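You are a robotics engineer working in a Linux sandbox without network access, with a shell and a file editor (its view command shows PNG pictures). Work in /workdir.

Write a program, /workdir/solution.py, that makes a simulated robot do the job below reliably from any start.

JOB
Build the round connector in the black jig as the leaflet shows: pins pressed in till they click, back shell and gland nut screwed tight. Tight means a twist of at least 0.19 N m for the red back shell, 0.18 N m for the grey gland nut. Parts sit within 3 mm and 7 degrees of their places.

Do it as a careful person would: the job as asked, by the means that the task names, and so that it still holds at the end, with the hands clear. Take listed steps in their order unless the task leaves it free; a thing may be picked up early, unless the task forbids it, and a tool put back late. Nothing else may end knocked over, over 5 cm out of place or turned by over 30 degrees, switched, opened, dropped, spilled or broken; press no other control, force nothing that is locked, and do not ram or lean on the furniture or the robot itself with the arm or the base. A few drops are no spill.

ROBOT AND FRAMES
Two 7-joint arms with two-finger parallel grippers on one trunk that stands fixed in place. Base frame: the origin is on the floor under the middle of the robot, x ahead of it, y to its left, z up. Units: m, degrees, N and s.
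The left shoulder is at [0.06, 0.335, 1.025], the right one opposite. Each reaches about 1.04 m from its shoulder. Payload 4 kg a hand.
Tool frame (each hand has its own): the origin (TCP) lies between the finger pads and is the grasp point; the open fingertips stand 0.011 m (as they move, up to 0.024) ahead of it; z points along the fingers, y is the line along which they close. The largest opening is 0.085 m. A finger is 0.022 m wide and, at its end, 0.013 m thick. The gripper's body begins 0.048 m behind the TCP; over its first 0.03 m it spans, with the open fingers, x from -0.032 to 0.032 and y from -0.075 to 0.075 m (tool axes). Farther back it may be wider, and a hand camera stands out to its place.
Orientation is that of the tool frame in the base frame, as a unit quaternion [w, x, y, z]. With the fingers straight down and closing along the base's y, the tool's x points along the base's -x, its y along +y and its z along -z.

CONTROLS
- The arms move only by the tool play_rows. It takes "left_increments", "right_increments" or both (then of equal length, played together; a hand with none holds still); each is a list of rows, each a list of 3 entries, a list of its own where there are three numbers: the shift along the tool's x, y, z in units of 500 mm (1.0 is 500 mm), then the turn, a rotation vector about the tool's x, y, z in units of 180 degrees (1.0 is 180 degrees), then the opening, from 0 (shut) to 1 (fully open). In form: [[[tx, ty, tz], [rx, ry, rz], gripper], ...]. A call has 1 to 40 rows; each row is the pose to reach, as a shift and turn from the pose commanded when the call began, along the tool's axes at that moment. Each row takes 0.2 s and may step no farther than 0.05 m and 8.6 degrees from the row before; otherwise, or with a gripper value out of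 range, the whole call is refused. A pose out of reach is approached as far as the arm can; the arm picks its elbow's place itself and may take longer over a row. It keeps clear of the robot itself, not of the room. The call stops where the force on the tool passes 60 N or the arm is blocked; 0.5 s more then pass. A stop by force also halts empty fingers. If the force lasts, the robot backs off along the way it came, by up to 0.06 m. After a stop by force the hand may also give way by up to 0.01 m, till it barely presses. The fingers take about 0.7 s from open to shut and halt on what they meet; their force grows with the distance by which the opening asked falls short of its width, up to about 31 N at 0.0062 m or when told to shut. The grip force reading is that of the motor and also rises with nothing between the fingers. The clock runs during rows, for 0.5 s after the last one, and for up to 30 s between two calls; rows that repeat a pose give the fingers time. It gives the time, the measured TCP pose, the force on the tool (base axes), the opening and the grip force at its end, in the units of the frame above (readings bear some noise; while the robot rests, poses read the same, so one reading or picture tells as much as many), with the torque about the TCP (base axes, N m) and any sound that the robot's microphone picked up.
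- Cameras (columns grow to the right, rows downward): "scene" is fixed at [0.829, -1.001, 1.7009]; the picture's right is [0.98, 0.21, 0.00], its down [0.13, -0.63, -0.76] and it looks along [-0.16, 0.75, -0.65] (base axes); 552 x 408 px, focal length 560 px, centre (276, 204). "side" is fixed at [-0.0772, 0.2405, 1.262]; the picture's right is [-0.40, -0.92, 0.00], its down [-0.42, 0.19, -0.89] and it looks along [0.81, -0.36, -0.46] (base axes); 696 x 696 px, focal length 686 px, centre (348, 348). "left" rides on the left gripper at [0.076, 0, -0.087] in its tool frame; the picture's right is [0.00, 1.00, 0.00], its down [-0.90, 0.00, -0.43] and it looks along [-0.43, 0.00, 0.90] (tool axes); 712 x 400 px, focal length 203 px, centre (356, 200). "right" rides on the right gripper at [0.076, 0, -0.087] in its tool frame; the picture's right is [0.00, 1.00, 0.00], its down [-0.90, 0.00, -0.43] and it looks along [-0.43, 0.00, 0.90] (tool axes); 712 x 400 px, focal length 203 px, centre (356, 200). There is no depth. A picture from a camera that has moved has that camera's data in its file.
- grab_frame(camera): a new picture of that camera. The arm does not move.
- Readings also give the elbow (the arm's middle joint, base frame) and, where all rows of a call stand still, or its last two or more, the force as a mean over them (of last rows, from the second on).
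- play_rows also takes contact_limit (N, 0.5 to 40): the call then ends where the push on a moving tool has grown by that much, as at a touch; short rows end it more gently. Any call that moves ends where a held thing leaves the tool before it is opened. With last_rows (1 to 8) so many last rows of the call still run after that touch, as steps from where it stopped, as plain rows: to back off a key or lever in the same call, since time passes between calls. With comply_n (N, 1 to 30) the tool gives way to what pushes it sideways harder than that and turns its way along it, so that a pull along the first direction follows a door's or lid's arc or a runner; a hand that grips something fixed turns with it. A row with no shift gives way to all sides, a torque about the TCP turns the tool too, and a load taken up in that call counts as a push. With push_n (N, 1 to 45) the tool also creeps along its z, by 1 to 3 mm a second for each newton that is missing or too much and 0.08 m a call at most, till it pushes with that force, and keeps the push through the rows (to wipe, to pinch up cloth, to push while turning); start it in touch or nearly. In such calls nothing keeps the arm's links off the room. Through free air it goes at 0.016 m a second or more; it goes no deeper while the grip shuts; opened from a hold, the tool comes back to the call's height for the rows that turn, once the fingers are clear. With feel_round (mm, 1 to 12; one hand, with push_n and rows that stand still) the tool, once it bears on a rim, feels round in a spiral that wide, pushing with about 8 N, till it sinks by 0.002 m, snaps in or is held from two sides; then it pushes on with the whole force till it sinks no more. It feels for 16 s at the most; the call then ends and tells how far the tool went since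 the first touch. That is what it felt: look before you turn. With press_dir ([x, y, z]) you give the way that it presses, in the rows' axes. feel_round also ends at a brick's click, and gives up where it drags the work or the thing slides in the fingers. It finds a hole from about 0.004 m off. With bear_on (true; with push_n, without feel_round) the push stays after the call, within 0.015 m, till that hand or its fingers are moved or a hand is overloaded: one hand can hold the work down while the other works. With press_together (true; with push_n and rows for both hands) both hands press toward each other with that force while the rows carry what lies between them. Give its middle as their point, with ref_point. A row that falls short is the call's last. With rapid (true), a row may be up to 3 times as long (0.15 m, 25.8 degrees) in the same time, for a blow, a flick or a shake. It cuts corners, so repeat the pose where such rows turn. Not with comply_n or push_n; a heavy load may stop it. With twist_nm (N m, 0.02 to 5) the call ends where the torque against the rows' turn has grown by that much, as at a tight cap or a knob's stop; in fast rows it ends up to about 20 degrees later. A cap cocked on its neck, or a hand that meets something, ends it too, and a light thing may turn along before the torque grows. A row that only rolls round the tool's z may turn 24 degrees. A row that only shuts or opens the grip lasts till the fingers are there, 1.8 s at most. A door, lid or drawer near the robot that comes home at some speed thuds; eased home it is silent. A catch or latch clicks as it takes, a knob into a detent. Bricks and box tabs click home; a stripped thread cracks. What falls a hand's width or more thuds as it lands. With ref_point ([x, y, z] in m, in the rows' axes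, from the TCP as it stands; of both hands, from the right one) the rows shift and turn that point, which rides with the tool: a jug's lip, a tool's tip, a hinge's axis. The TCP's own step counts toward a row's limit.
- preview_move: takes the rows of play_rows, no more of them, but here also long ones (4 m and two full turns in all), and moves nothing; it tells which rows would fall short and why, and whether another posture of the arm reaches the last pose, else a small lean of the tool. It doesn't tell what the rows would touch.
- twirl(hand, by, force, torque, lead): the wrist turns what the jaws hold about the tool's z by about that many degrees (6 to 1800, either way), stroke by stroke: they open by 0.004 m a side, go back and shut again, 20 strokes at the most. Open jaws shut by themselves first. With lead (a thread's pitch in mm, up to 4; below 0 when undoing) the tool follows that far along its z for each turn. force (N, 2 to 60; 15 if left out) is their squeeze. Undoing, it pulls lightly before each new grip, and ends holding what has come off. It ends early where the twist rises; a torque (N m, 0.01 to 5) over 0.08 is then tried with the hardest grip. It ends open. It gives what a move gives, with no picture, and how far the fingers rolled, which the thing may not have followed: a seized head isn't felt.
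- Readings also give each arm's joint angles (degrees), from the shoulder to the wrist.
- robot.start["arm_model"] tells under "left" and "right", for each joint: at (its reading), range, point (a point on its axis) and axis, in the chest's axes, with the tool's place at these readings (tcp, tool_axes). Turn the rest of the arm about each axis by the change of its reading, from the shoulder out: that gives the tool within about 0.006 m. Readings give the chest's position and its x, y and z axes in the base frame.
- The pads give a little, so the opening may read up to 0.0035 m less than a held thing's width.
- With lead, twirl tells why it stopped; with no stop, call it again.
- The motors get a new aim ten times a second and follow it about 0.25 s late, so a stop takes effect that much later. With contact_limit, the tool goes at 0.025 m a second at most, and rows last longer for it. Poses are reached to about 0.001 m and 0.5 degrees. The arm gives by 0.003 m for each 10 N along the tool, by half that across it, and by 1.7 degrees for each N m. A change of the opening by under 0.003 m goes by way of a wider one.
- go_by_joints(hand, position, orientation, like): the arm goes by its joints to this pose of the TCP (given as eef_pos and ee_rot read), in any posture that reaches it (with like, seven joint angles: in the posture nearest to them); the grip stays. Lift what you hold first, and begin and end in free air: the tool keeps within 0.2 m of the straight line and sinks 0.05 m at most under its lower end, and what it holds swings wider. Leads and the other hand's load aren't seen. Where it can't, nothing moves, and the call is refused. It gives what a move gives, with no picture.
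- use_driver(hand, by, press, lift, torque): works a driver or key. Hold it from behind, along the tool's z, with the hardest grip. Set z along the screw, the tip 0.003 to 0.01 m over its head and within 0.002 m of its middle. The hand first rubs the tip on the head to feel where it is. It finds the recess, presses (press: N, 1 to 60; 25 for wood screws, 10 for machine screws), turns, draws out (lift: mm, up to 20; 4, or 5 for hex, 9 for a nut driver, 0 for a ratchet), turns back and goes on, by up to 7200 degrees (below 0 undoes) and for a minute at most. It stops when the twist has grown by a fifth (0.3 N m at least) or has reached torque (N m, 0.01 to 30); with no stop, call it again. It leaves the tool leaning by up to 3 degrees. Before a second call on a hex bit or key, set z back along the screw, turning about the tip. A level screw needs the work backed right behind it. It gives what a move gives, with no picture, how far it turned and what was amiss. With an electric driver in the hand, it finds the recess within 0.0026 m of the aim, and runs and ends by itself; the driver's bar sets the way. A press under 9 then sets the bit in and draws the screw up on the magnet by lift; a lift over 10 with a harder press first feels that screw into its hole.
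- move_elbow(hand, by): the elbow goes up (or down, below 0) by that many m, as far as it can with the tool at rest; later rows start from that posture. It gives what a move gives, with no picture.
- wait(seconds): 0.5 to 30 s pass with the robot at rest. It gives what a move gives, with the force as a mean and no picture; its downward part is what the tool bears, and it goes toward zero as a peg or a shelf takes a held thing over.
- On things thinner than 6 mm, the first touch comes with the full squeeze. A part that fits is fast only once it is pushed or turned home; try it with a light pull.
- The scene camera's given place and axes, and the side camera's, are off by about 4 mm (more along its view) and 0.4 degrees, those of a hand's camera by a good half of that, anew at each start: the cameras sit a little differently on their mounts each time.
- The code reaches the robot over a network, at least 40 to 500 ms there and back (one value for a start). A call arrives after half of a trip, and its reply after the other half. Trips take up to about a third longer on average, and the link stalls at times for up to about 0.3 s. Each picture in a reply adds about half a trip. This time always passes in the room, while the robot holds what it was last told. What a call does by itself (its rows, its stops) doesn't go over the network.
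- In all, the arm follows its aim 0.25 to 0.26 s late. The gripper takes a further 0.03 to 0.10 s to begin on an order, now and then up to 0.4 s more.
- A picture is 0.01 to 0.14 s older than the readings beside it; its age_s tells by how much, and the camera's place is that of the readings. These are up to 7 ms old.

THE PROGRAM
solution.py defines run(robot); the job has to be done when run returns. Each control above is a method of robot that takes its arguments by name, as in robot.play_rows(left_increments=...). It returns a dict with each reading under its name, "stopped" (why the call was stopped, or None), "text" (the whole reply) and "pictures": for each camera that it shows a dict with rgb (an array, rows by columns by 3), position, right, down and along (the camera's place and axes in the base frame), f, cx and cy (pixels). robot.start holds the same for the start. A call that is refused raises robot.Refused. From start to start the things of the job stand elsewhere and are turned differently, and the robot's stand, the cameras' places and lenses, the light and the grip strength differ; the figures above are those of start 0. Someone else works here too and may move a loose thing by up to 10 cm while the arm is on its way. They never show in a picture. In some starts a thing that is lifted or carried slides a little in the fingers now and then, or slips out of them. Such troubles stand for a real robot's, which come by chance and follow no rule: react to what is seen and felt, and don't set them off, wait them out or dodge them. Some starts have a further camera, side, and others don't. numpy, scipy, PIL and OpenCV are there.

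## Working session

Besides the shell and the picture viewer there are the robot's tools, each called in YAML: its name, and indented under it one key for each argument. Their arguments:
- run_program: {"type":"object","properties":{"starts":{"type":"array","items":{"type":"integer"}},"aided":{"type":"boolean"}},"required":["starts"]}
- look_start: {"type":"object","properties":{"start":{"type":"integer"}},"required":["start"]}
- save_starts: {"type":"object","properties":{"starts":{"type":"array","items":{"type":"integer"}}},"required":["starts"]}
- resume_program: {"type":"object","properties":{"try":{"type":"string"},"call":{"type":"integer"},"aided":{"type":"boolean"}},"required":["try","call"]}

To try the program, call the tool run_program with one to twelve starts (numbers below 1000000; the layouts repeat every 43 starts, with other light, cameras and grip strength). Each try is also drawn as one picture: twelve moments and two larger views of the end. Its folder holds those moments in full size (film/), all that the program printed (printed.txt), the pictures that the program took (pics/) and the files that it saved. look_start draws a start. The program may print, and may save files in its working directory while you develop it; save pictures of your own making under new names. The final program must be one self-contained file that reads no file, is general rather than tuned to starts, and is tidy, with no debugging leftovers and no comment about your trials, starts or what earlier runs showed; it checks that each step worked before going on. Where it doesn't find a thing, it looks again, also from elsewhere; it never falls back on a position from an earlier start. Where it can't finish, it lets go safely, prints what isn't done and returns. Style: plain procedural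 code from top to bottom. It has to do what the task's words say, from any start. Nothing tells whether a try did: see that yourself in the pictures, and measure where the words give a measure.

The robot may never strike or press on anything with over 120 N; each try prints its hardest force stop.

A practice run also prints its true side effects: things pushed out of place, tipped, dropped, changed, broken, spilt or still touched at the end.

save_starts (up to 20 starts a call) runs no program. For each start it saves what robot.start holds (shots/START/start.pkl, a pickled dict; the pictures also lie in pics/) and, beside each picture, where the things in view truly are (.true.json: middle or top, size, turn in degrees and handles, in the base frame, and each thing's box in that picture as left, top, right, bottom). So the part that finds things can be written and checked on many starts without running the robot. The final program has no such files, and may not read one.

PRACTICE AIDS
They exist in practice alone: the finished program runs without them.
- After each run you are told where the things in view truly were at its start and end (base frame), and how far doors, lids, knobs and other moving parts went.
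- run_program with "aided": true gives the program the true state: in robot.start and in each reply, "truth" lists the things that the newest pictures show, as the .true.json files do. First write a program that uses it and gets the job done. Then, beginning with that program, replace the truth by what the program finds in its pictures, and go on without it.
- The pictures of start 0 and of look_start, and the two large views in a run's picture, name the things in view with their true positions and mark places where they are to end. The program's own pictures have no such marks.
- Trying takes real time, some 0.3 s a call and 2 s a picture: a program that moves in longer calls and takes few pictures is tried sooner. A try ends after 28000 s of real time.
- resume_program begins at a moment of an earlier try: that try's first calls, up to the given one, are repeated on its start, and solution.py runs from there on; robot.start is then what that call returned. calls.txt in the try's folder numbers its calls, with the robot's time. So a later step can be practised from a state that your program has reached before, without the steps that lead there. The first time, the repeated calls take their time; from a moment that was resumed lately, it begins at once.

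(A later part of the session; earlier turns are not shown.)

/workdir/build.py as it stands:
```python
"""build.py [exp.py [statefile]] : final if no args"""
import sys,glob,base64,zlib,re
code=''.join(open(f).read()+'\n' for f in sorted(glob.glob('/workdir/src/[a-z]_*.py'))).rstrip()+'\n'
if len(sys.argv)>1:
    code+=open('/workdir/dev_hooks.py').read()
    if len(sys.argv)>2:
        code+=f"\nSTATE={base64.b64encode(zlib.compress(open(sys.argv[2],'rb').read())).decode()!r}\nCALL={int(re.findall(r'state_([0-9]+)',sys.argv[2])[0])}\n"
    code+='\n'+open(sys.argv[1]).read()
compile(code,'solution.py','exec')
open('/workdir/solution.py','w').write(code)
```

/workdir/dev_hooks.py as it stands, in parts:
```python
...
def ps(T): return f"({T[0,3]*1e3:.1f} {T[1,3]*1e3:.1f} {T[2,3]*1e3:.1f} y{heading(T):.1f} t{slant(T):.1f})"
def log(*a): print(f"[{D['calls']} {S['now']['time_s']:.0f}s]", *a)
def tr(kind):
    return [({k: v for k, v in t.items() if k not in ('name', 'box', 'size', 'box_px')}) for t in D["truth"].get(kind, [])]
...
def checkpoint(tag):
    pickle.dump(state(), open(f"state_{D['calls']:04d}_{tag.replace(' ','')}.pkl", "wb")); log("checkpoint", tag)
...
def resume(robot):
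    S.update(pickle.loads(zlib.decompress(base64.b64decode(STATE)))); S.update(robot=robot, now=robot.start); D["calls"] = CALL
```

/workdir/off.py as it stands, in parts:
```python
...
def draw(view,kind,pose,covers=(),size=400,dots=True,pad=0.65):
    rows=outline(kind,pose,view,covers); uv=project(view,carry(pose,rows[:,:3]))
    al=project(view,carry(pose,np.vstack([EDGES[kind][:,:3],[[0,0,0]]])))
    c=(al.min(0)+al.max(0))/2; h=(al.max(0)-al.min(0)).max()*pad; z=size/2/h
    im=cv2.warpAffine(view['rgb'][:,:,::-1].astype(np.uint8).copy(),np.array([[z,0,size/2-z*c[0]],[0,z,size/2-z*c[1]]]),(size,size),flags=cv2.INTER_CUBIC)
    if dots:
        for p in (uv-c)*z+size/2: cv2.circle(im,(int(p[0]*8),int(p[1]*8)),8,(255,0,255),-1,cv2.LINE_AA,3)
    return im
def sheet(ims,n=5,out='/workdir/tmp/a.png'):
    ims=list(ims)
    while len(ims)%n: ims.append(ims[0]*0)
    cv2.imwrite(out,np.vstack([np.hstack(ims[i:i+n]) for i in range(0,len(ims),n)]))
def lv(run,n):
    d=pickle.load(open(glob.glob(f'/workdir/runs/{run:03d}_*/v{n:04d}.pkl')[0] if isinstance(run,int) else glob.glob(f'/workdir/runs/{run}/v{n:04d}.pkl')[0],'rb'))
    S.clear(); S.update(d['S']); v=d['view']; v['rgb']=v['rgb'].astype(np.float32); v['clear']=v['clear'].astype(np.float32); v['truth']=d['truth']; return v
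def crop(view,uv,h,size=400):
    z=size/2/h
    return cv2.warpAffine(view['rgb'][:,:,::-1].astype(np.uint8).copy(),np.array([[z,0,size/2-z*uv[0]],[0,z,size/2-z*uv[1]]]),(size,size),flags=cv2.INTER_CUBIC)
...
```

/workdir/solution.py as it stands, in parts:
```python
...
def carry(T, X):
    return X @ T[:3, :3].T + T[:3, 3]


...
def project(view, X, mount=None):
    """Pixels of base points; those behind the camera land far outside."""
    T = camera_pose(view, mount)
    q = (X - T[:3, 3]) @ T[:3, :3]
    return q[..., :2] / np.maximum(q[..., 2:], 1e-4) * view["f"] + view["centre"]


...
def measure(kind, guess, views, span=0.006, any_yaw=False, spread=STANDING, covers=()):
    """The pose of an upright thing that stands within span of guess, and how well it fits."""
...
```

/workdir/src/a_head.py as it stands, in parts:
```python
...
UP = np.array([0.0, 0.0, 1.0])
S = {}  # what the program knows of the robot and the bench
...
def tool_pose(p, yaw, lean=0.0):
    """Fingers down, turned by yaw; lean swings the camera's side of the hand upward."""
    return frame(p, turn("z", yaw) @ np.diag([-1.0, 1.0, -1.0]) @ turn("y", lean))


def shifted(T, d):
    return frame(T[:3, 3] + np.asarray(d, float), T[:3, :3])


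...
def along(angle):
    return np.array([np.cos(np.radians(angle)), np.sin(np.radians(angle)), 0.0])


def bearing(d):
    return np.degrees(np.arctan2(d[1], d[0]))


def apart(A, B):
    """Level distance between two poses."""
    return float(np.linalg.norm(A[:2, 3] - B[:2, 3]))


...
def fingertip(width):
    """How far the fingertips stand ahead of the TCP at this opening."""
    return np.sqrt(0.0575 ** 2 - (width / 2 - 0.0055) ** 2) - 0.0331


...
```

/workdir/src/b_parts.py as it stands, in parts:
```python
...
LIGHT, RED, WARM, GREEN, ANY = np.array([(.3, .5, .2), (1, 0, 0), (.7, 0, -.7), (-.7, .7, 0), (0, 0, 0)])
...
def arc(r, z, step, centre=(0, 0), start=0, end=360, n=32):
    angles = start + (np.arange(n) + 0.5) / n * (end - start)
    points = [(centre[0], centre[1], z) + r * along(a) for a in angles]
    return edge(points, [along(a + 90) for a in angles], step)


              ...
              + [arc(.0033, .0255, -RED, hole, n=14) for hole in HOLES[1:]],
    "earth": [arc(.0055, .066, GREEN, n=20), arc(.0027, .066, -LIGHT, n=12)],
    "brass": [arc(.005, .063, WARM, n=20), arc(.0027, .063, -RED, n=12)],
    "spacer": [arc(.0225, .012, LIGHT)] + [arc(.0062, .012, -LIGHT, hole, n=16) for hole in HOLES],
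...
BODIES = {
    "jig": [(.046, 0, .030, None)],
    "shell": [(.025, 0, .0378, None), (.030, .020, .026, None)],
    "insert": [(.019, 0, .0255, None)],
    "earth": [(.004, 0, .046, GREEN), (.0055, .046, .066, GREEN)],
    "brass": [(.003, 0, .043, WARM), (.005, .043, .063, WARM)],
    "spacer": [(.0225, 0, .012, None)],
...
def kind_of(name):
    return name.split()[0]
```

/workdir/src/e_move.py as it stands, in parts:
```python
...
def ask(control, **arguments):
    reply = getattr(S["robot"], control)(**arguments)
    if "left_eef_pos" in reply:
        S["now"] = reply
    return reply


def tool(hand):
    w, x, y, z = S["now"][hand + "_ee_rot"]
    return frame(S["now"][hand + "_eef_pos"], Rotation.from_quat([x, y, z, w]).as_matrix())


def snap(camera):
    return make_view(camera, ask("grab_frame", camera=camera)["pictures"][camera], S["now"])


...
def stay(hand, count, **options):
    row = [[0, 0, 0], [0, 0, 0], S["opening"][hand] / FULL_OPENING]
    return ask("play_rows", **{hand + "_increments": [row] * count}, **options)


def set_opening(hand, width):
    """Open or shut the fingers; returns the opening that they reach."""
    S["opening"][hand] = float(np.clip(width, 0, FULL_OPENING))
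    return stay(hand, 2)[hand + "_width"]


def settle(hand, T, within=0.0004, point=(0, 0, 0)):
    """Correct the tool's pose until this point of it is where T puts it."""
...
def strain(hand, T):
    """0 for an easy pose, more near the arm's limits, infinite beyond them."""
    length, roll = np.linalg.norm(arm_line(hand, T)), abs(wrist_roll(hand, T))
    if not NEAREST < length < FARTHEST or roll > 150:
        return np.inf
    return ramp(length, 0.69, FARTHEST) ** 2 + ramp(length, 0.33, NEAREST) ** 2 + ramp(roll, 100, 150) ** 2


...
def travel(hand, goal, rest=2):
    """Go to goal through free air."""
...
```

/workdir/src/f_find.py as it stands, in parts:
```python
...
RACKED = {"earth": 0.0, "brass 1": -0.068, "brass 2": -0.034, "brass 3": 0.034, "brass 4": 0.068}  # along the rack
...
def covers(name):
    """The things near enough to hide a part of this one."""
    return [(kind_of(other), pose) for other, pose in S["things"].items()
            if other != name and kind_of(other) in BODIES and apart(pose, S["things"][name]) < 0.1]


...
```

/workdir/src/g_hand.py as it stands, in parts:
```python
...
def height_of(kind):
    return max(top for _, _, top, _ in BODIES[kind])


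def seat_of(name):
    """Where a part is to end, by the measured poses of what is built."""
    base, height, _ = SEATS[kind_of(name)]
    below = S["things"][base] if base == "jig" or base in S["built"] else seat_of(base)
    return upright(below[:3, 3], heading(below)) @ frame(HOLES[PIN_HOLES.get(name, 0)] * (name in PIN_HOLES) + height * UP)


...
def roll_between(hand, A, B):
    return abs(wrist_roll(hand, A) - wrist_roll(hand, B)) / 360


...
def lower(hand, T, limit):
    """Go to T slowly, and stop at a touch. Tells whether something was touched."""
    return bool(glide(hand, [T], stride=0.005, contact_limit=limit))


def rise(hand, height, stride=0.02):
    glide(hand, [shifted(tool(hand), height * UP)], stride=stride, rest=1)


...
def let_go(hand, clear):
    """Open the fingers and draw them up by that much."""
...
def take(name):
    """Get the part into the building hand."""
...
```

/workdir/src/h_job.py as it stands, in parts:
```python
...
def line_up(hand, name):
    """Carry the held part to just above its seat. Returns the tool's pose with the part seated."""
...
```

View /workdir/tmp/a.png

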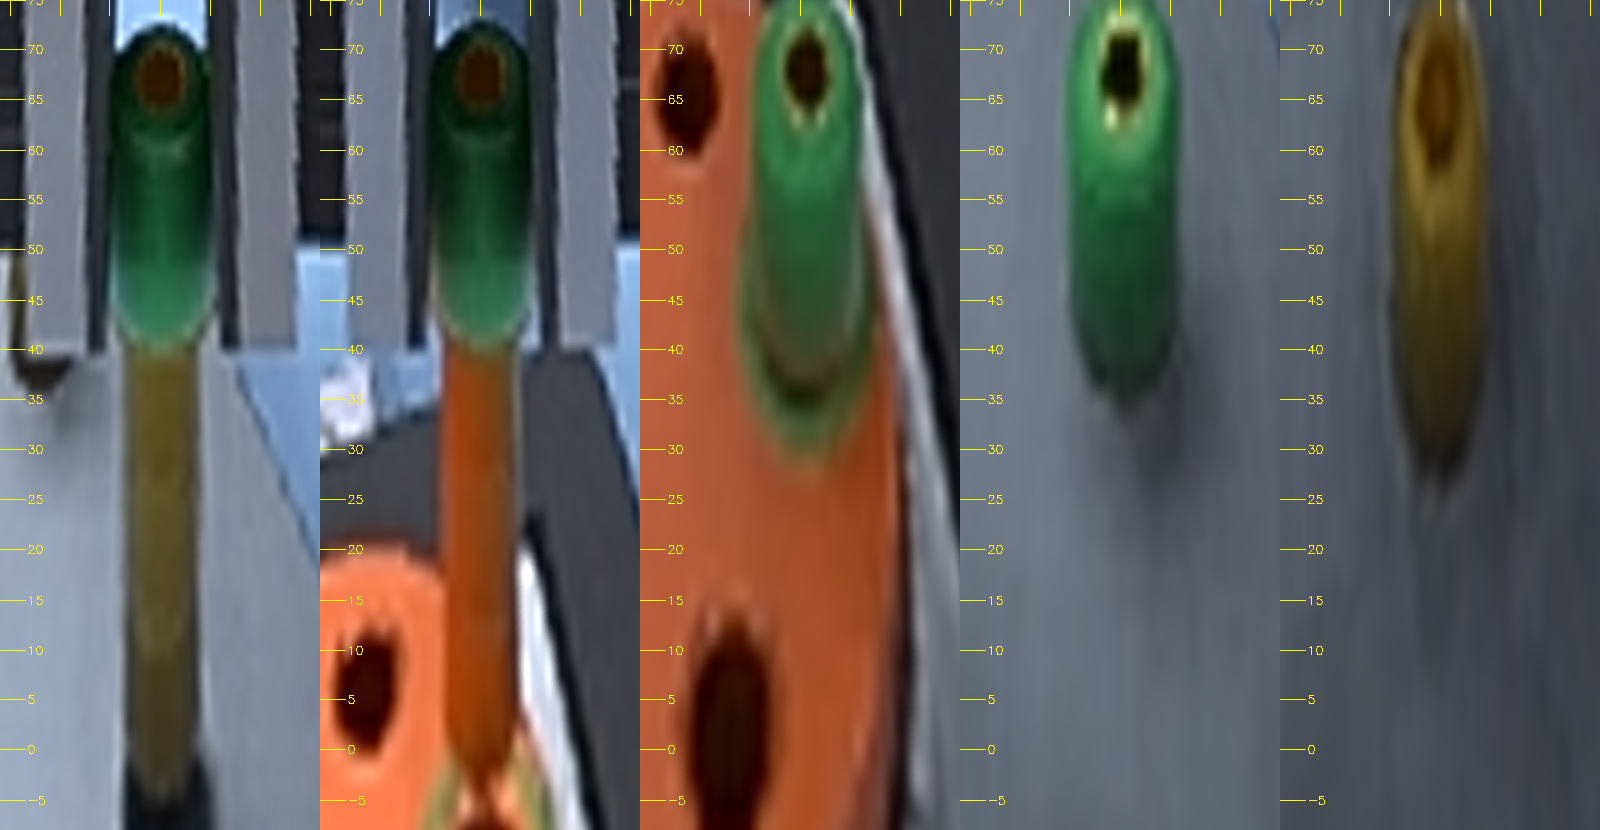

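```bash
cd /workdir; python - <<'EOF'
s=open('src/b_parts.py').read()
s=s.replace('"earth": [(.004, 0, .046, GREEN), (.0055, .046, .066, GREEN)]','"earth": [(.0037, 0, .046, WARM), (.0054, .046, .066, GREEN)]')
open('src/b_parts.py','w').write(s)
EOF
cat > exp.py <<'EOF'
def press(hand,name,fine=False):
    seat=seat_of(name); kind=kind_of(name)
    out=bearing(seat[:3,3]-S['things']['insert'][:3,3])
    S['opening'][hand]=0.0
    opts=[tool_pose(seat[:3,3]+(height_of(kind)+fingertip(0))*UP+0.0075*along(out),out+a) for a in (0,180)]
    T=min(opts,key=lambda T:strain(hand,T)+roll_between(hand,T,tool(hand)))
    travel(hand,shifted(T,0.012*UP)); settle(hand,shifted(T,0.012*UP))
    lower(hand,shifted(T,-0.003*UP),1.5)
    log('touch dz',(tool(hand)[2,3]-T[2,3])*1000)
    if fine:
        for k in range(14):
            r=ask('play_rows',**{hand+'_increments':[[[0,0,0.0008/0.5],[0,0,0],0.0]]*3})
            log(k,round((tool(hand)[2,3]-T[2,3])*1000,2),r.get(hand+'_mean force'),r['text'][-200:] if 'click' in r['text'] else '')
            if r[hand+'_contact_force'][2]>25: break
    else:
        for n in (10,20):
            r=stay(hand,5,push_n=n)
            log(n,round((tool(hand)[2,3]-T[2,3])*1000,2),r.get(hand+'_mean force'),r[hand+'_contact_force'],r['text'][-200:] if 'click' in r['text'] else '')
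    rise(hand,0.025)
    set_opening(hand,0.06)
    snap(hand); log(tr(kind))
    S['things'][name]=seat
def run(robot):
    resume(robot)
    hand=S['builder']
    S['things']['shell']=seat_of('shell')
    S['things']['earth']=seat_of('earth')
    press(hand,'earth',True)
    for name in ('brass 1','brass 2','brass 3','brass 4','spacer','back'):
        checkpoint(name)
        take(name)
        T=line_up(hand,name)
        checkpoint(name+'_lined')
        lower(hand,shifted(T,(0.014 if name in RACKED else -0.015)*UP),6)
        part=tool(hand)@S['held']['pose']; log('stop at',ps(part),'seat',ps(seat_of(name)))
        if name=='back': break
        let_go(hand,0.015)
        snap(hand); log(tr(kind_of(name)))
        S['things'][name]=seat_of(name); S['built'].append(name)
        if name in RACKED: press(hand,name,name=='brass 1')
    snap(hand); log(tr('back'))
    checkpoint('end')
EOF
python build.py exp.py runs/008_start4/state_0078_end.pkl
```

```text
(no output)
```

resume_program:
  try: "008_start4"
  call: 78
  aided: true

```text
start 4: the program crashed; ended at 201 s after 25 calls; force stops 0; side effects: none; picture: runs/009_start4/film.png
truly, at the start (base frame, m): flanged shell middle [0.7, -0.061, 0.759], turned 9.0 degrees; orange insert middle [0.459, -0.075, 0.753], turned 151.0 degrees; white pin spacer middle [0.517, -0.167, 0.746], turned 125.0 degrees; black rubber seal middle [0.695, -0.208, 0.751], turned -112.0 degrees; yellow clamp ring middle [0.612, -0.212, 0.746], turned 95.0 degrees; green earth pin middle [0.5, 0.056, 0.777], turned -15.0 degrees; brass pin middle [0.434, 0.073, 0.778], turned -15.0 degrees; brass pin middle [0.467, 0.064, 0.778], turned -15.0 degrees; brass pin middle [0.533, 0.047, 0.778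], turned -15.0 degrees; brass pin middle [0.566, 0.038, 0.778], turned -15.0 degrees; red back shell middle [0.774, -0.322, 0.778], turned 61.0 degrees; grey gland nut middle [0.786, -0.143, 0.753], turned -115.0 degrees; pin rack middle [0.5, 0.056, 0.765], turned -15.0 degrees; leaflet middle [0.797, 0.065, 0.873], turned -45.0 degrees
truly, at the end (base frame, m): flanged shell middle [0.608, -0.099, 0.763], turned -45.0 degrees; orange insert middle [0.609, -0.097, 0.783], turned -45.0 degrees; white pin spacer middle [0.517, -0.167, 0.746], turned 125.0 degrees; black rubber seal middle [0.695, -0.208, 0.751], turned -112.0 degrees; yellow clamp ring middle [0.612, -0.212, 0.746], turned 95.0 degrees; green earth pin middle [0.618, -0.088, 0.783], turned -22.0 degrees; brass pin middle [0.434, 0.073, 0.778], turned -15.0 degrees; brass pin middle [0.467, 0.064, 0.778], turned -15.0 degrees; brass pin middle [0.533, 0.047, 0.778], turned -15.0 degrees; brass pin middle [0.566, 0.038, 0.778], turned -15.0 degrees; red back shell middle [0.774, -0.322, 0.778], turned 61.0 degrees; grey gland nut middle [0.786, -0.143, 0.753], turned -115.0 degrees; pin rack middle [0.5, 0.056, 0.765], turned -15.0 degrees; leaflet middle [0.797, 0.065, 0.873], turned -45.0 degrees; door middle [0.334, 0.829, 0.999], turned to 0.0 degrees (shut 0.0, open 100.0); door lever middle [0.538, 0.625, 1.021], turned to -0.0 degrees (shut 0.0, open 40.0)
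truly, parts that move: door turns from 0 (shut) to 100 (open) degrees: 0 at the start, 0 to 0 on the way, 0 at the end; door lever turns from 0 (shut) to 40 (open) degrees: -0 at the start, -0 to -0 on the way, -0 at the end
[84 173s] play_rows {'stopped': 'stopped in row 3 (right hand): the force on the tool changed by as muc', 'heard': 'snap', 'stopped in row 3 (right hand)': "the force on the tool changed by as much as was asked; the commanded pose now lies on the row's line, as far along as the tool got"} [-1.2, -0.5, 0.0] w 0.0
[84 173s] touch dz 0.009747525836378834
[85 174s] 0 -0.29 [-0.38, 0.05, 0.7] 
[86 176s] 1 -0.39 [-0.39, -0.23, 2.31] 
[87 178s] 2 -0.39 [-0.17, -0.24, 2.31] 
[88 179s] 3 -0.39 [-0.51, -0.17, 4.07] 
[89 180s] 4 -0.39 [-1.3, -0.75, 5.59] 
[90 182s] 5 -0.39 [-1.49, -0.69, 6.88] 
[91 183s] 6 -0.39 [-2.62, 0.24, 8.6] 
[92 185s] 7 -0.39 [-1.38, -0.51, 9.87] 
[93 186s] 8 -0.39 [-1.66, -0.87, 9.25] 
[94 188s] 9 -0.49 [-3.0, -1.32, 11.66] 
[95 189s] 10 -0.39 [-2.49, -1.11, 12.21] 
[96 191s] 11 -0.39 [-3.06, -1.0, 13.75] 
[97 192s] 12 -0.19 [-2.7, -1.05, 13.52] 
[98 194s] 13 -0.19 [-3.13, -1.46, 14.97] 
[101 197s] [{'centre': [0.618, -0.088, 0.783], 'yaw': -22.0, 'tilt': 0, 'foot_top_z': [0.75, 0.816]}]
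[101 197s] checkpoint brass 1
[101 197s] choose brass 1 right (566.0 38.5 821.7 y-150.0 t0.0) False
[103 201s] look_for brass 1 False (566.0 38.5 746.3 y166.0 t0.0) q 0.4
Traceback (most recent call last):
  File "solution.py", line 1203, in run
    take(name)
    ~~~~^^^^^^
  File "solution.py", line 1070, in take
    hand, T, fetch = approach(name)
                     ~~~~~~~~^^^^^^
  File "solution.py", line 988, in approach
    raise Trouble("the %s is not where it was" % name)
<run_path>.Trouble: the brass 1 is not where it was
```

```bash
cd /workdir; wc -l src/* solution.py; cat > t.py <<'EOF'
from off import *
O=[]
v=lv(9,103)
for n in ('brass 1','brass 2','brass 3'):
    p,q=measure('brass',S['things'][n],[v]); print(ps(p),q)
    O.append(crop(v,project(v,carry(p,np.array([0,0,.055]))),20)); O.append(draw(v,'brass',p))
v=lv(9,101); O.append(draw(v,'insert',S['things']['insert'],dots=False))
v=lv(8,60); p=S['things']['earth']; O.append(crop(v,project(v,carry(p,np.array([0,0,.055]))),20))
sheet(O,4)
EOF
python t.py
```

```text
    99 src/a_head.py
    76 src/b_parts.py
   201 src/c_see.py
   154 src/d_fit.py
   231 src/e_move.py
    89 src/f_find.py
   220 src/g_hand.py
    39 src/h_job.py
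  1214 solution.py
  2323 total
(564.68 38.13 746.29 yaw 166.0 tilt 0.0) 0.3970414783536712
(533.45 47.43 746.29 yaw 166.0 tilt 0.0) 0.42772994107898044
(467.01 63.23 746.29 yaw 166.0 tilt 0.0) 0.0
```

View /workdir/tmp/a.png

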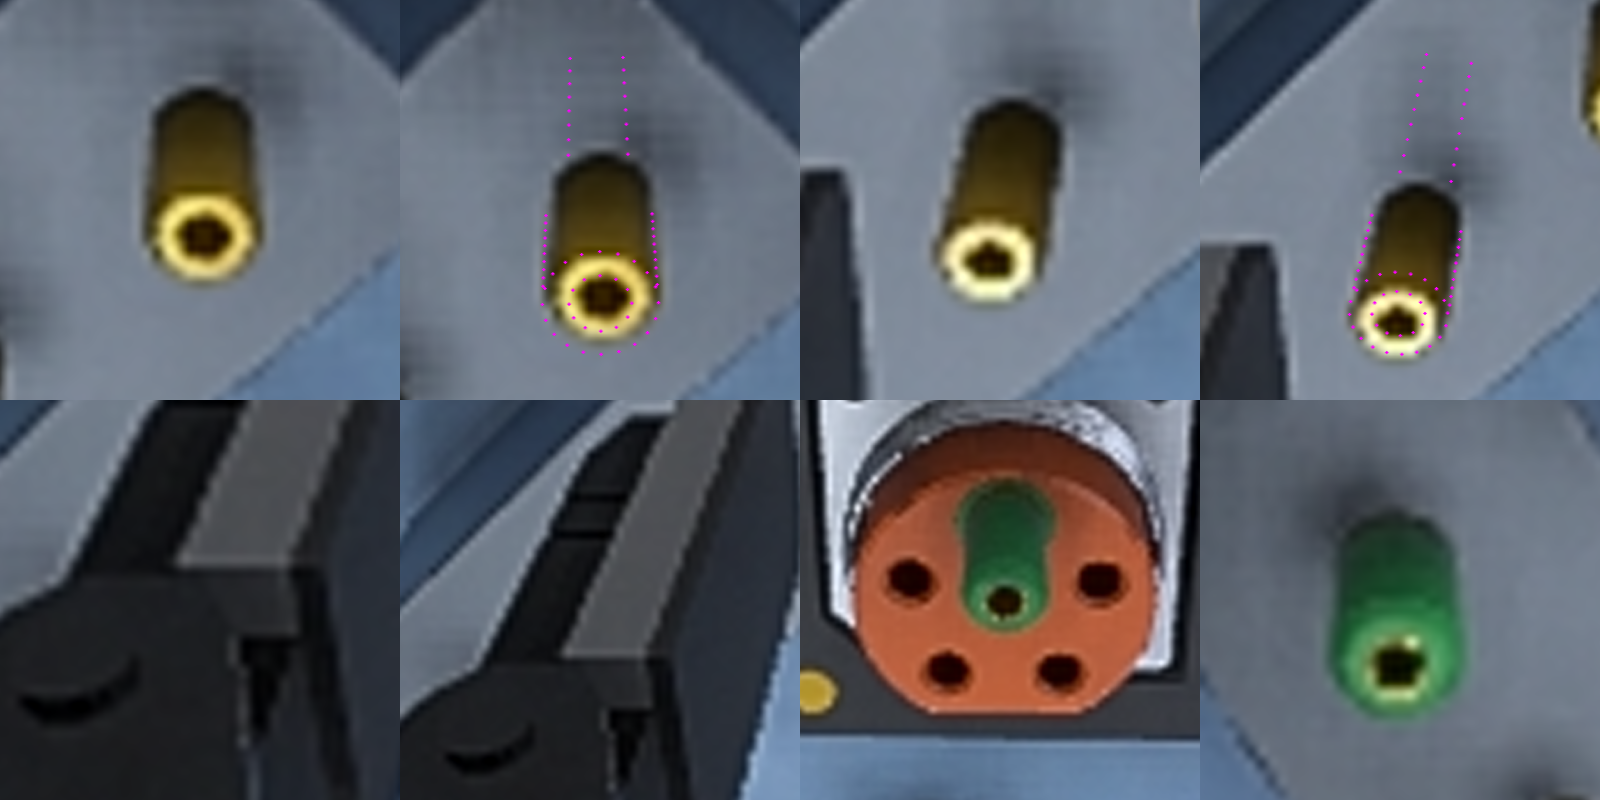

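```bash
cd /workdir; python - <<'EOF'
s=open('src/b_parts.py').read()
s=s.replace('''    "earth": [arc(.0055, .066, GREEN, n=20), arc(.0027, .066, -LIGHT, n=12)],
    "brass": [arc(.005, .063, WARM, n=20), arc(.0027, .063, -RED, n=12)],''','''    "earth": [arc(.0052, .0655, ANY, n=16), arc(.0022, .066, ANY, n=12), arc(.0054, .046, GREEN, n=20)],
    "brass": [arc(.0044, .063, RED, n=16), arc(.0023, .063, -RED, n=12), arc(.0047, .043, ANY, n=20)],''')
s=s.replace('"brass": [(.003, 0, .043, WARM), (.005, .043, .063, WARM)],','"brass": [(.003, 0, .043, WARM), (.0047, .043, .063, WARM)],\n    "slab": [(.2, 0, .049, None)],  # the rack, as it hides its pins')
s=s.replace('"insert": [(.019, 0, .0255, None)]','"insert": [(.019, 0, .0255, None)]')
open('src/b_parts.py','w').write(s)
s=open('src/f_find.py').read()
s=s.replace('''    return [(kind_of(other), pose) for other, pose in S["things"].items()
            if other != name and kind_of(other) in BODIES and apart(pose, S["things"][name]) < 0.1]''','''    near = {other: pose for other, pose in S["things"].items() if other != name and apart(pose, S["things"][name]) < 0.1}
    found = [(kind_of(other), pose) for other, pose in near.items() if kind_of(other) in BODIES]
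    return found + ([("slab", S["things"]["rack"])] if name in RACKED and name not in S["built"] else [])''')
open('src/f_find.py','w').write(s)
EOF
cat > t.py <<'EOF'
from off import *
O=[]
v=lv(9,103)
for n in ('brass 1','brass 2'):
    p,q=measure('brass',S['things'][n],[v],covers=covers(n)); print(ps(p),q)
v=lv(8,60); p,q=measure('earth',S['things']['earth'],[v],covers=covers('earth'));print(ps(p),q)
EOF
python t.py; python - <<'EOF'
s=open('/workdir/exp.py').read()
s=s.replace("""    S['things']['shell']=seat_of('shell')
    S['things']['earth']=seat_of('earth')
    press(hand,'earth',True)
""","")
s=s.replace("press(hand,name,name=='brass 1')","press(hand,name)").replace("for n in (10,20)","for n in (10,)")
s=s.replace("lower(hand,shifted(T,-0.003*UP),1.5)","lower(hand,shifted(T,-0.003*UP),1.5 if name<'brass 3' else 8)")
open('/workdir/exp.py','w').write(s)
EOF
python build.py exp.py runs/009_start4/state_0101_brass1.pkl; tail -n 4 runs/009_start4/calls.txt; head -n 3 runs/009_start4/calls.txt
```

```text
(565.37 38.20 746.29 yaw 166.0 tilt 0.0) 0.8157063701266462
(532.38 46.90 746.29 yaw 166.0 tilt 0.0) 0.8493695293194785
(498.99 56.14 743.29 yaw 166.0 tilt 0.0) 0.7531744830063579
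100 197.2 s play_rows
101 197.6 s grab_frame
102 200.6 s play_rows
103 200.9 s grab_frame
1 16.1 s play_rows
2 18.9 s play_rows
3 19.2 s grab_frame
```

resume_program:
  try: "009_start4"
  call: 101
  aided: true

```text
start 4: the program ran to its end; ended at 454 s after 168 calls; force stops 0; side effects: pc back is still touched; picture: runs/010_start4/film.png
truly, at the start (base frame, m): flanged shell middle [0.7, -0.061, 0.759], turned 9.0 degrees; orange insert middle [0.459, -0.075, 0.753], turned 151.0 degrees; white pin spacer middle [0.517, -0.167, 0.746], turned 125.0 degrees; black rubber seal middle [0.695, -0.208, 0.751], turned -112.0 degrees; yellow clamp ring middle [0.612, -0.212, 0.746], turned 95.0 degrees; green earth pin middle [0.5, 0.056, 0.777], turned -15.0 degrees; brass pin middle [0.434, 0.073, 0.778], turned -15.0 degrees; brass pin middle [0.467, 0.064, 0.778], turned -15.0 degrees; brass pin middle [0.533, 0.047, 0.778], turned -15.0 degrees; brass pin middle [0.566, 0.038, 0.778], turned -15.0 degrees; red back shell middle [0.774, -0.322, 0.778], turned 61.0 degrees; grey gland nut middle [0.786, -0.143, 0.753], turned -115.0 degrees; pin rack middle [0.5, 0.056, 0.765], turned -15.0 degrees; leaflet middle [0.797, 0.065, 0.873], turned -45.0 degrees
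truly, at the end (base frame, m): flanged shell middle [0.608, -0.099, 0.763], turned -45.0 degrees; orange insert middle [0.609, -0.098, 0.783], turned -46.0 degrees; white pin spacer middle [0.608, -0.099, 0.802], turned 99.0 degrees; black rubber seal middle [0.695, -0.208, 0.751], turned -112.0 degrees; yellow clamp ring middle [0.612, -0.212, 0.746], turned 95.0 degrees; green earth pin middle [0.618, -0.089, 0.783], turned -23.0 degrees; brass pin middle [0.621, -0.106, 0.785], turned -52.0 degrees; brass pin middle [0.605, -0.113, 0.785], turned -27.0 degrees; brass pin middle [0.594, -0.101, 0.785], turned -26.0 degrees; brass pin middle [0.602, -0.086, 0.785], turned -33.0 degrees; red back shell middle [0.608, -0.099, 0.814], turned 76.0 degrees; grey gland nut middle [0.786, -0.143, 0.753], turned -115.0 degrees; pin rack middle [0.5, 0.056, 0.765], turned -15.0 degrees; leaflet middle [0.797, 0.065, 0.873], turned -45.0 degrees; door middle [0.334, 0.829, 0.999], turned to 0.0 degrees (shut 0.0, open 100.0); door lever middle [0.538, 0.625, 1.021], turned to -0.0 degrees (shut 0.0, open 40.0)
truly, parts that move: door turns from 0 (shut) to 100 (open) degrees: 0 at the start, 0 to 0 on the way, 0 at the end; door lever turns from 0 (shut) to 40 (open) degrees: -0 at the start, -0 to -0 on the way, -0 at the end
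7 389s] play_rows {'heard': 'snap'} [-0.5, -0.4, 6.1] w 0.0002
[227 389s] touch dz -0.4902524741635661
[228 391s] 10 -0.49 [-1.88, -1.4, 9.49] [-2.1, -0.7, 10.5] 
[231 395s] [{'centre': [0.621, -0.105, 0.785], 'yaw': -52.0, 'tilt': 0, 'foot_top_z': [0.753, 0.816]}, {'centre': [0.605, -0.112, 0.785], 'yaw': -27.0, 'tilt': 0, 'foot_top_z': [0.753, 0.816]}, {'centre': [0.593, -0.1, 0.785], 'yaw': -26.0, 'tilt': 0, 'foot_top_z': [0.753, 0.816]}, {'centre': [0.602, -0.085, 0.785], 'yaw': -33.0, 'tilt': 0, 'foot_top_z': [0.753, 0.816]}]
[231 395s] checkpoint spacer
[231 395s] choose spacer right (517.5 -167.5 763.6 y180.0 t0.0) False
[233 398s] look_for spacer True (516.9 -166.5 739.3 y53.3 t0.0) q 0.92
[233 398s] choose spacer right (516.9 -166.5 763.6 y180.0 t0.0) False
[240 410s] picked spacer [-0.17 -0.03 24.21] axis [0.11 0.23]
[241 410s] held spacer q 0.81 [-0.32 -0.04 24.16] axis [0.46 0.23] w 0.0453
[243 413s] held spacer q 0.78 [-0.46 -0.05 24.3 ] axis [0.61 0.25] w 0.0453
[247 419s] checkpoint spacer_lined
[248 421s] play_rows {'stopped': 'stopped in row 7 (right hand): the force on the tool changed by as muc', 'stopped in row 7 (right hand)': "the force on the tool changed by as much as was asked; the commanded pose now lies on the row's line, as far along as the tool got"} [0.6, -0.2, 1.2] w 0.0453
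[248 421s] stop at (607.5 -98.1 795.3 y27.2 t0.2) seat (607.5 -98.7 796.1 y-44.7 t0.0)
[251 424s] [{'centre': [0.608, -0.098, 0.802], 'yaw': 99.0, 'tilt': 0, 'foot_top_z': [0.796, 0.808]}]
[251 424s] checkpoint back
[251 424s] choose back right (776.4 -321.4 785.1 y135.0 t10.0) True
[253 428s] look_for back True (774.5 -322.4 739.3 y-0.0 t0.0) q 0.77
[253 428s] choose back right (774.5 -322.4 783.4 y135.0 t0.0) False
[259 439s] picked back [-0.2   0.   43.81] axis [0. 0.]
[260 439s] held back q 0.6 [-0.75 -0.03 43.38] axis [-0.04 -0.09] w 0.057
[262 443s] held back q 0.52 [-0.72 -0.06 43.37] axis [-0.07 -0.1 ] w 0.057
[267 450s] checkpoint back_lined
[268 454s] play_rows {'stopped': 'stopped in row 12 (right hand): the force on the tool changed by as mu', 'stopped in row 12 (right hand)': "the force on the tool changed by as much as was asked; the commanded pose now lies on the row's line, as far along as the tool got"} [-1.1, 0.5, 1.1] w 0.057
[268 454s] stop at (607.9 -98.9 775.9 y15.2 t0.2) seat (608.0 -98.9 769.3 y-44.9 t0.0)
[269 454s] [{'centre': [0.608, -0.099, 0.814], 'yaw': 76.0, 'tilt': 0, 'foot_top_z': [0.776, 0.852]}]
[269 454s] checkpoint end
```

```bash
cd /workdir; sed -e "s/'stopped in row [0-9]* (right hand)': \"[^\"]*\"//" runs/010_start4/printed.txt | cut -c1-420 | grep -v checkpoint
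```

```text
[101 197s] choose brass 1 right (566.0 38.5 821.7 y-150.0 t0.0) False
[103 200s] look_for brass 1 True (565.6 38.2 746.3 y166.0 t0.0) q 0.83
[103 200s] choose brass 1 right (565.6 38.2 821.7 y-150.0 t0.0) False
[112 214s] picked brass 1 [-0.02 -0.06 76.01] axis [0.22 0.06]
[113 214s] held brass 1 q 0.71 [-0.04 -0.16 75.92] axis [-0.02  0.08] w 0.0095
[115 217s] held brass 1 q 0.61 [-0.45 -0.08 75.96] axis [0.08 0.03] w 0.0095
[121 227s] stop at (601.3 -86.6 768.2 y150.2 t0.4) seat (600.9 -85.9 753.1 y-44.7 t0.0)
[124 229s] [{'centre': [0.434, 0.073, 0.778], 'yaw': -15.0, 'tilt': 0, 'foot_top_z': [0.747, 0.81]}, {'centre': [0.467, 0.064, 0.778], 'yaw': -15.0, 'tilt': 0, 'foot_top_z': [0.747, 0.81]}, {'centre': [0.533, 0.047, 0.778], 'yaw': -15.0, 'tilt': 0, 'foot_top_z': [0.747, 0.81]}, {'centre': [0.602, -0.087, 0.786], 'yaw': -30.0, 'tilt': 0, 'foot_top_z': [0.754, 0.817]}]
[130 241s] play_rows {'stopped': 'stopped in row 4 (right hand): the force on the tool changed by as muc', 'heard': 'snap', } [-0.3, 0.1, -0.1] w 0.0002
[130 241s] touch dz -0.09025247416361015
[131 243s] 10 -0.69 [-2.77, -1.15, 8.18] [-4.0, 0.0, 11.0] 
[134 246s] [{'centre': [0.434, 0.073, 0.778], 'yaw': -15.0, 'tilt': 0, 'foot_top_z': [0.747, 0.81]}, {'centre': [0.467, 0.064, 0.778], 'yaw': -15.0, 'tilt': 0, 'foot_top_z': [0.747, 0.81]}, {'centre': [0.533, 0.047, 0.778], 'yaw': -15.0, 'tilt': 0, 'foot_top_z': [0.747, 0.81]}, {'centre': [0.602, -0.087, 0.785], 'yaw': -31.0, 'tilt': 0, 'foot_top_z': [0.753, 0.816]}]
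[134 246s] choose brass 2 right (533.0 46.8 821.7 y135.0 t0.0) False
[136 250s] look_for brass 2 True (532.7 47.4 746.3 y166.0 t0.0) q 0.84
[136 250s] choose brass 2 right (532.7 47.4 821.7 y135.0 t0.0) False
[142 260s] picked brass 2 [-0.36 -0.1  75.11] axis [0.04 0.11]
[143 260s] held brass 2 q 0.59 [-0.39 -0.08 75.18] axis [0.11 0.09] w 0.0096
[145 263s] held brass 2 q 0.55 [-0.49 -0.29 75.09] axis [0.12 0.17] w 0.0096
[151 272s] stop at (593.1 -101.5 768.2 y149.9 t0.2) seat (593.2 -101.1 753.1 y-44.7 t0.0)
[154 276s] [{'centre': [0.434, 0.073, 0.778], 'yaw': -15.0, 'tilt': 0, 'foot_top_z': [0.747, 0.81]}, {'centre': [0.467, 0.064, 0.778], 'yaw': -15.0, 'tilt': 0, 'foot_top_z': [0.747, 0.81]}, {'centre': [0.594, -0.101, 0.786], 'yaw': -25.0, 'tilt': 0, 'foot_top_z': [0.754, 0.817]}, {'centre': [0.601, -0.086, 0.785], 'yaw': -32.0, 'tilt': 0, 'foot_top_z': [0.753, 0.816]}]
[160 287s] play_rows {'stopped': 'stopped in row 3 (right hand): the force on the tool changed by as muc', 'heard': 'snap', } [0.2, -0.2, 0.5] w 0.0001
[160 287s] touch dz -0.3902524741635771
[161 289s] 10 -0.69 [-2.1, -0.37, 8.29] [-2.8, 0.3, 10.4] 
[164 292s] [{'centre': [0.434, 0.073, 0.778], 'yaw': -15.0, 'tilt': 0, 'foot_top_z': [0.747, 0.81]}, {'centre': [0.467, 0.064, 0.778], 'yaw': -15.0, 'tilt': 0, 'foot_top_z': [0.747, 0.81]}, {'centre': [0.594, -0.101, 0.785], 'yaw': -25.0, 'tilt': 0, 'foot_top_z': [0.753, 0.816]}, {'centre': [0.602, -0.086, 0.785], 'yaw': -32.0, 'tilt': 0, 'foot_top_z': [0.753, 0.816]}]
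[164 292s] choose brass 3 right (467.0 63.2 821.7 y-150.0 t0.0) False
[166 296s] look_for brass 3 True (467.1 64.2 746.3 y166.0 t0.0) q 0.81
[166 296s] choose brass 3 right (467.1 64.2 821.7 y-150.0 t0.0) False
[175 310s] picked brass 3 [ 0.29  0.11 75.71] axis [ 0.03 -0.11]
[176 310s] held brass 3 q 0.71 [ 0.28  0.11 75.58] axis [-0.25 -0.14] w 0.0095
[178 314s] held brass 3 q 0.8 [-0.13 -0.01 75.65] axis [-0.14 -0.1 ] w 0.0095
[184 323s] stop at (605.4 -111.8 767.2 y150.3 t0.3) seat (605.3 -113.1 753.1 y-44.7 t0.0)
[187 326s] [{'centre': [0.434, 0.073, 0.778], 'yaw': -15.0, 'tilt': 0, 'foot_top_z': [0.747, 0.81]}, {'centre': [0.606, -0.112, 0.786], 'yaw': -26.0, 'tilt': 0, 'foot_top_z': [0.754, 0.817]}, {'centre': [0.594, -0.1, 0.785], 'yaw': -26.0, 'tilt': 0, 'foot_top_z': [0.753, 0.816]}, {'centre': [0.602, -0.085, 0.785], 'yaw': -33.0, 'tilt': 0, 'foot_top_z': [0.753, 0.816]}]
[193 337s] play_rows {'heard': 'snap'} [-1.9, -0.9, 2.6] w 0.0
[193 337s] touch dz -0.3902524741635771
[194 339s] 10 -0.69 [-2.78, -1.33, 8.9] [-2.9, -2.1, 9.7] 
[197 342s] [{'centre': [0.434, 0.073, 0.778], 'yaw': -15.0, 'tilt': 0, 'foot_top_z': [0.747, 0.81]}, {'centre': [0.606, -0.112, 0.785], 'yaw': -26.0, 'tilt': 0, 'foot_top_z': [0.753, 0.816]}, {'centre': [0.594, -0.1, 0.785], 'yaw': -26.0, 'tilt': 0, 'foot_top_z': [0.753, 0.816]}, {'centre': [0.602, -0.085, 0.785], 'yaw': -32.0, 'tilt': 0, 'foot_top_z': [0.753, 0.816]}]
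[197 342s] choose brass 4 right (434.0 71.5 821.7 y-75.0 t0.0) False
[199 346s] look_for brass 4 True (434.4 72.7 746.3 y166.0 t0.0) q 0.84
[199 346s] choose brass 4 right (434.4 72.7 821.7 y-75.0 t0.0) False
[209 361s] picked brass 4 [ 0.29 -0.12 75.31] axis [-0.34  0.12]
[210 361s] held brass 4 q 0.73 [ 0.15 -0.11 75.47] axis [-0.35  0.11] w 0.0096
[212 365s] held brass 4 q 0.74 [ 0.27 -0.12 75.6 ] axis [-0.51  0.1 ] w 0.0096
[218 374s] stop at (620.1 -105.0 767.4 y135.5 t0.3) seat (620.5 -105.3 753.1 y-44.7 t0.0)
[221 377s] [{'centre': [0.621, -0.105, 0.786], 'yaw': -52.0, 'tilt': 0, 'foot_top_z': [0.754, 0.817]}, {'centre': [0.605, -0.112, 0.785], 'yaw': -27.0, 'tilt': 0, 'foot_top_z': [0.753, 0.816]}, {'centre': [0.593, -0.1, 0.785], 'yaw': -26.0, 'tilt': 0, 'foot_top_z': [0.753, 0.816]}, {'centre': [0.601, -0.085, 0.785], 'yaw': -33.0, 'tilt': 0, 'foot_top_z': [0.753, 0.816]}]
[227 389s] play_rows {'heard': 'snap'} [-0.5, -0.4, 6.1] w 0.0002
[227 389s] touch dz -0.4902524741635661
[228 391s] 10 -0.49 [-1.88, -1.4, 9.49] [-2.1, -0.7, 10.5] 
[231 395s] [{'centre': [0.621, -0.105, 0.785], 'yaw': -52.0, 'tilt': 0, 'foot_top_z': [0.753, 0.816]}, {'centre': [0.605, -0.112, 0.785], 'yaw': -27.0, 'tilt': 0, 'foot_top_z': [0.753, 0.816]}, {'centre': [0.593, -0.1, 0.785], 'yaw': -26.0, 'tilt': 0, 'foot_top_z': [0.753, 0.816]}, {'centre': [0.602, -0.085, 0.785], 'yaw': -33.0, 'tilt': 0, 'foot_top_z': [0.753, 0.816]}]
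[231 395s] choose spacer right (517.5 -167.5 763.6 y180.0 t0.0) False
[233 398s] look_for spacer True (516.9 -166.5 739.3 y53.3 t0.0) q 0.92
[233 398s] choose spacer right (516.9 -166.5 763.6 y180.0 t0.0) False
[240 410s] picked spacer [-0.17 -0.03 24.21] axis [0.11 0.23]
[241 410s] held spacer q 0.81 [-0.32 -0.04 24.16] axis [0.46 0.23] w 0.0453
[243 413s] held spacer q 0.78 [-0.46 -0.05 24.3 ] axis [0.61 0.25] w 0.0453
[248 421s] play_rows {'stopped': 'stopped in row 7 (right hand): the force on the tool changed by as muc', } [0.6, -0.2, 1.2] w 0.0453
[248 421s] stop at (607.5 -98.1 795.3 y27.2 t0.2) seat (607.5 -98.7 796.1 y-44.7 t0.0)
[251 424s] [{'centre': [0.608, -0.098, 0.802], 'yaw': 99.0, 'tilt': 0, 'foot_top_z': [0.796, 0.808]}]
[251 424s] choose back right (776.4 -321.4 785.1 y135.0 t10.0) True
[253 428s] look_for back True (774.5 -322.4 739.3 y-0.0 t0.0) q 0.77
[253 428s] choose back right (774.5 -322.4 783.4 y135.0 t0.0) False
[259 439s] picked back [-0.2   0.   43.81] axis [0. 0.]
[260 439s] held back q 0.6 [-0.75 -0.03 43.38] axis [-0.04 -0.09] w 0.057
[262 443s] held back q 0.52 [-0.72 -0.06 43.37] axis [-0.07 -0.1 ] w 0.057
[268 454s] play_rows {'stopped': 'stopped in row 12 (right hand): the force on the tool changed by as mu', } [-1.1, 0.5, 1.1] w 0.057
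[268 454s] stop at (607.9 -98.9 775.9 y15.2 t0.2) seat (608.0 -98.9 769.3 y-44.9 t0.0)
[269 454s] [{'centre': [0.608, -0.099, 0.814], 'yaw': 76.0, 'tilt': 0, 'foot_top_z': [0.776, 0.852]}]
```

```bash
cd /workdir; cat > exp.py <<'EOF'
def tw(hand,name,**k):
    r=ask('twirl',hand=hand,**k)
    log(k,ps(tool(hand)),r[hand+'_wrist_torque'],r[hand+'_joint angles'][6]); snap(hand); log(tr(name))
    return r
def run(robot):
    resume(robot)
    hand=S['builder']
    r=tw(hand,'back',by=180,lead=2,torque=0.25); print(r['text'][:1500])
    for k in range(5):
        tw(hand,'back',by=240,lead=2,torque=0.25)
    checkpoint('end')
EOF
python build.py exp.py runs/010_start4/state_0269_end.pkl
```

```text
(no output)
```

resume_program:
  try: "010_start4"
  call: 269
  aided: true

```text
start 4: the program ran to its end; ended at 583 s after 12 calls; force stops 0; side effects: none; picture: runs/011_start4/film.png
truly, at the start (base frame, m): flanged shell middle [0.7, -0.061, 0.759], turned 9.0 degrees; orange insert middle [0.459, -0.075, 0.753], turned 151.0 degrees; white pin spacer middle [0.517, -0.167, 0.746], turned 125.0 degrees; black rubber seal middle [0.695, -0.208, 0.751], turned -112.0 degrees; yellow clamp ring middle [0.612, -0.212, 0.746], turned 95.0 degrees; green earth pin middle [0.5, 0.056, 0.777], turned -15.0 degrees; brass pin middle [0.434, 0.073, 0.778], turned -15.0 degrees; brass pin middle [0.467, 0.064, 0.778], turned -15.0 degrees; brass pin middle [0.533, 0.047, 0.778], turned -15.0 degrees; brass pin middle [0.566, 0.038, 0.778], turned -15.0 degrees; red back shell middle [0.774, -0.322, 0.778], turned 61.0 degrees; grey gland nut middle [0.786, -0.143, 0.753], turned -115.0 degrees; pin rack middle [0.5, 0.056, 0.765], turned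 -15.0 degrees; leaflet middle [0.797, 0.065, 0.873], turned -45.0 degrees
truly, at the end (base frame, m): flanged shell middle [0.608, -0.099, 0.763], turned -44.0 degrees; orange insert middle [0.609, -0.098, 0.783], turned -43.0 degrees; white pin spacer middle [0.608, -0.099, 0.802], turned 101.0 degrees; black rubber seal middle [0.695, -0.208, 0.751], turned -112.0 degrees; yellow clamp ring middle [0.612, -0.212, 0.746], turned 95.0 degrees; green earth pin middle [0.618, -0.088, 0.783], turned -20.0 degrees; brass pin middle [0.621, -0.105, 0.785], turned -54.0 degrees; brass pin middle [0.606, -0.113, 0.785], turned -28.0 degrees; brass pin middle [0.594, -0.101, 0.785], turned -27.0 degrees; brass pin middle [0.601, -0.086, 0.785], turned -29.0 degrees; red back shell middle [0.608, -0.099, 0.808], turned 77.0 degrees; grey gland nut middle [0.786, -0.143, 0.753], turned -115.0 degrees; pin rack middle [0.5, 0.056, 0.765], turned -15.0 degrees; leaflet middle [0.797, 0.065, 0.873], turned -45.0 degrees; door middle [0.334, 0.829, 0.999], turned to 0.0 degrees (shut 0.0, open 100.0); door lever middle [0.538, 0.625, 1.021], turned to -0.0 degrees (shut 0.0, open 40.0)
truly, parts that move: door turns from 0 (shut) to 100 (open) degrees: 0 at the start, 0 to 0 on the way, 0 at the end; door lever turns from 0 (shut) to 40 (open) degrees: -0 at the start, -0 to -0 on the way, -0 at the end
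ot_top_z': [0.775, 0.851]}]
time_s: 470.5
left_eef_pos: [0.273, 0.5897, 1.0552]
left_ee_rot: [-0.001, 0.755, -0.655, 0.001]
left_contact_force: [-0.1, 0.2, -0.5]
left_mean force: [-0.1, 0.07, -0.04]
left_wrist_torque: [0.02, 0.01, -0.01]
left_width: 0.0854
left_grasp_force: 0.1
left_joint angles: [-49.1, 4.2, 2.0, 100.5, -0.2, 75.3, 133.0]
left_elbow: [0.0755, 0.3564, 1.4455]
right_eef_pos: [0.6075, -0.0986, 0.8179]
right_ee_rot: [0.0, 0.966, -0.258, 0.006]
right_contact_force: [-0.4, -1.2, -0.3]
right_mean force: [0.04, 0.09, 0.02]
right_wrist_torque: [0.01, 0.0, 0.03]
right_width: 0.0715
right_grasp_force: 0.1
right_joint angles: [32.7, 51.1, 19.3, 71.9, -17.0, 59.2, -41.4]
right_elbow: [0.3429, -0.155, 1.2871]
chest position: [0.0001, 0.0, 1.0248]
chest axes: [[1.0, 0.0, 0.0], [0.0, 1.0, 0.0], [0.0, 0.0, 1.0]]
fingers rolled: 180.0
strokes: 3
[272 492s] twirl {'fingers rolled': '240.0', 'strokes': '3'} [0.1, -0.6, 0.1] w 0.0715
[272 492s] {'by': 240, 'lead': 2, 'torque': 0.25} (607.1 -98.7 817.2 y89.8 t0.5) [-0.03, 0.0, -0.03] -96.8
[273 492s] [{'centre': [0.608, -0.099, 0.812], 'yaw': 16.0, 'tilt': 0, 'foot_top_z': [0.774, 0.85]}]
[274 512s] twirl {'fingers rolled': '240.0', 'strokes': '2'} [0.3, 0.9, -0.1] w 0.0715
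[274 512s] {'by': 240, 'lead': 2, 'torque': 0.25} (607.4 -98.4 816.9 y29.7 t0.3) [0.01, -0.01, -0.01] -151.1
[275 512s] [{'centre': [0.608, -0.099, 0.811], 'yaw': 136.0, 'tilt': 0, 'foot_top_z': [0.773, 0.849]}]
[276 542s] twirl {'fingers rolled': '240.0', 'strokes': '3'} [0.2, -0.6, -0.7] w 0.0715
[276 542s] {'by': 240, 'lead': 2, 'torque': 0.25} (608.2 -98.7 816.6 y149.7 t0.7) [0.0, 0.01, -0.02] -48.2
[277 542s] [{'centre': [0.608, -0.099, 0.809], 'yaw': -104.0, 'tilt': 0, 'foot_top_z': [0.771, 0.847]}]
[278 570s] twirl {'stopped': 'the twist at the wrist rose to the torque asked for', 'fingers rolled': '161.0', 'strokes': '4'} [-0.6, -0.2, 0.7] w 0.0715
[278 570s] {'by': 240, 'lead': 2, 'torque': 0.25} (608.1 -98.7 816.4 y-146.6 t1.0) [-0.02, 0.0, 0.02] 5.5
[279 570s] [{'centre': [0.608, -0.099, 0.808], 'yaw': 79.0, 'tilt': 0, 'foot_top_z': [0.77, 0.846]}]
[280 582s] twirl {'stopped': 'the twist at the wrist rose to the torque asked for', 'fingers rolled': '2.0', 'strokes': '2'} [0.3, -0.7, -0.7] w 0.0715
[280 582s] {'by': 240, 'lead': 2, 'torque': 0.25} (608.3 -98.9 817.0 y-154.3 t0.7) [-0.01, 0.04, -0.03] -0.5
[281 582s] [{'centre': [0.608, -0.099, 0.808], 'yaw': 77.0, 'tilt': 0, 'foot_top_z': [0.77, 0.846]}]
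[281 582s] checkpoint end
```

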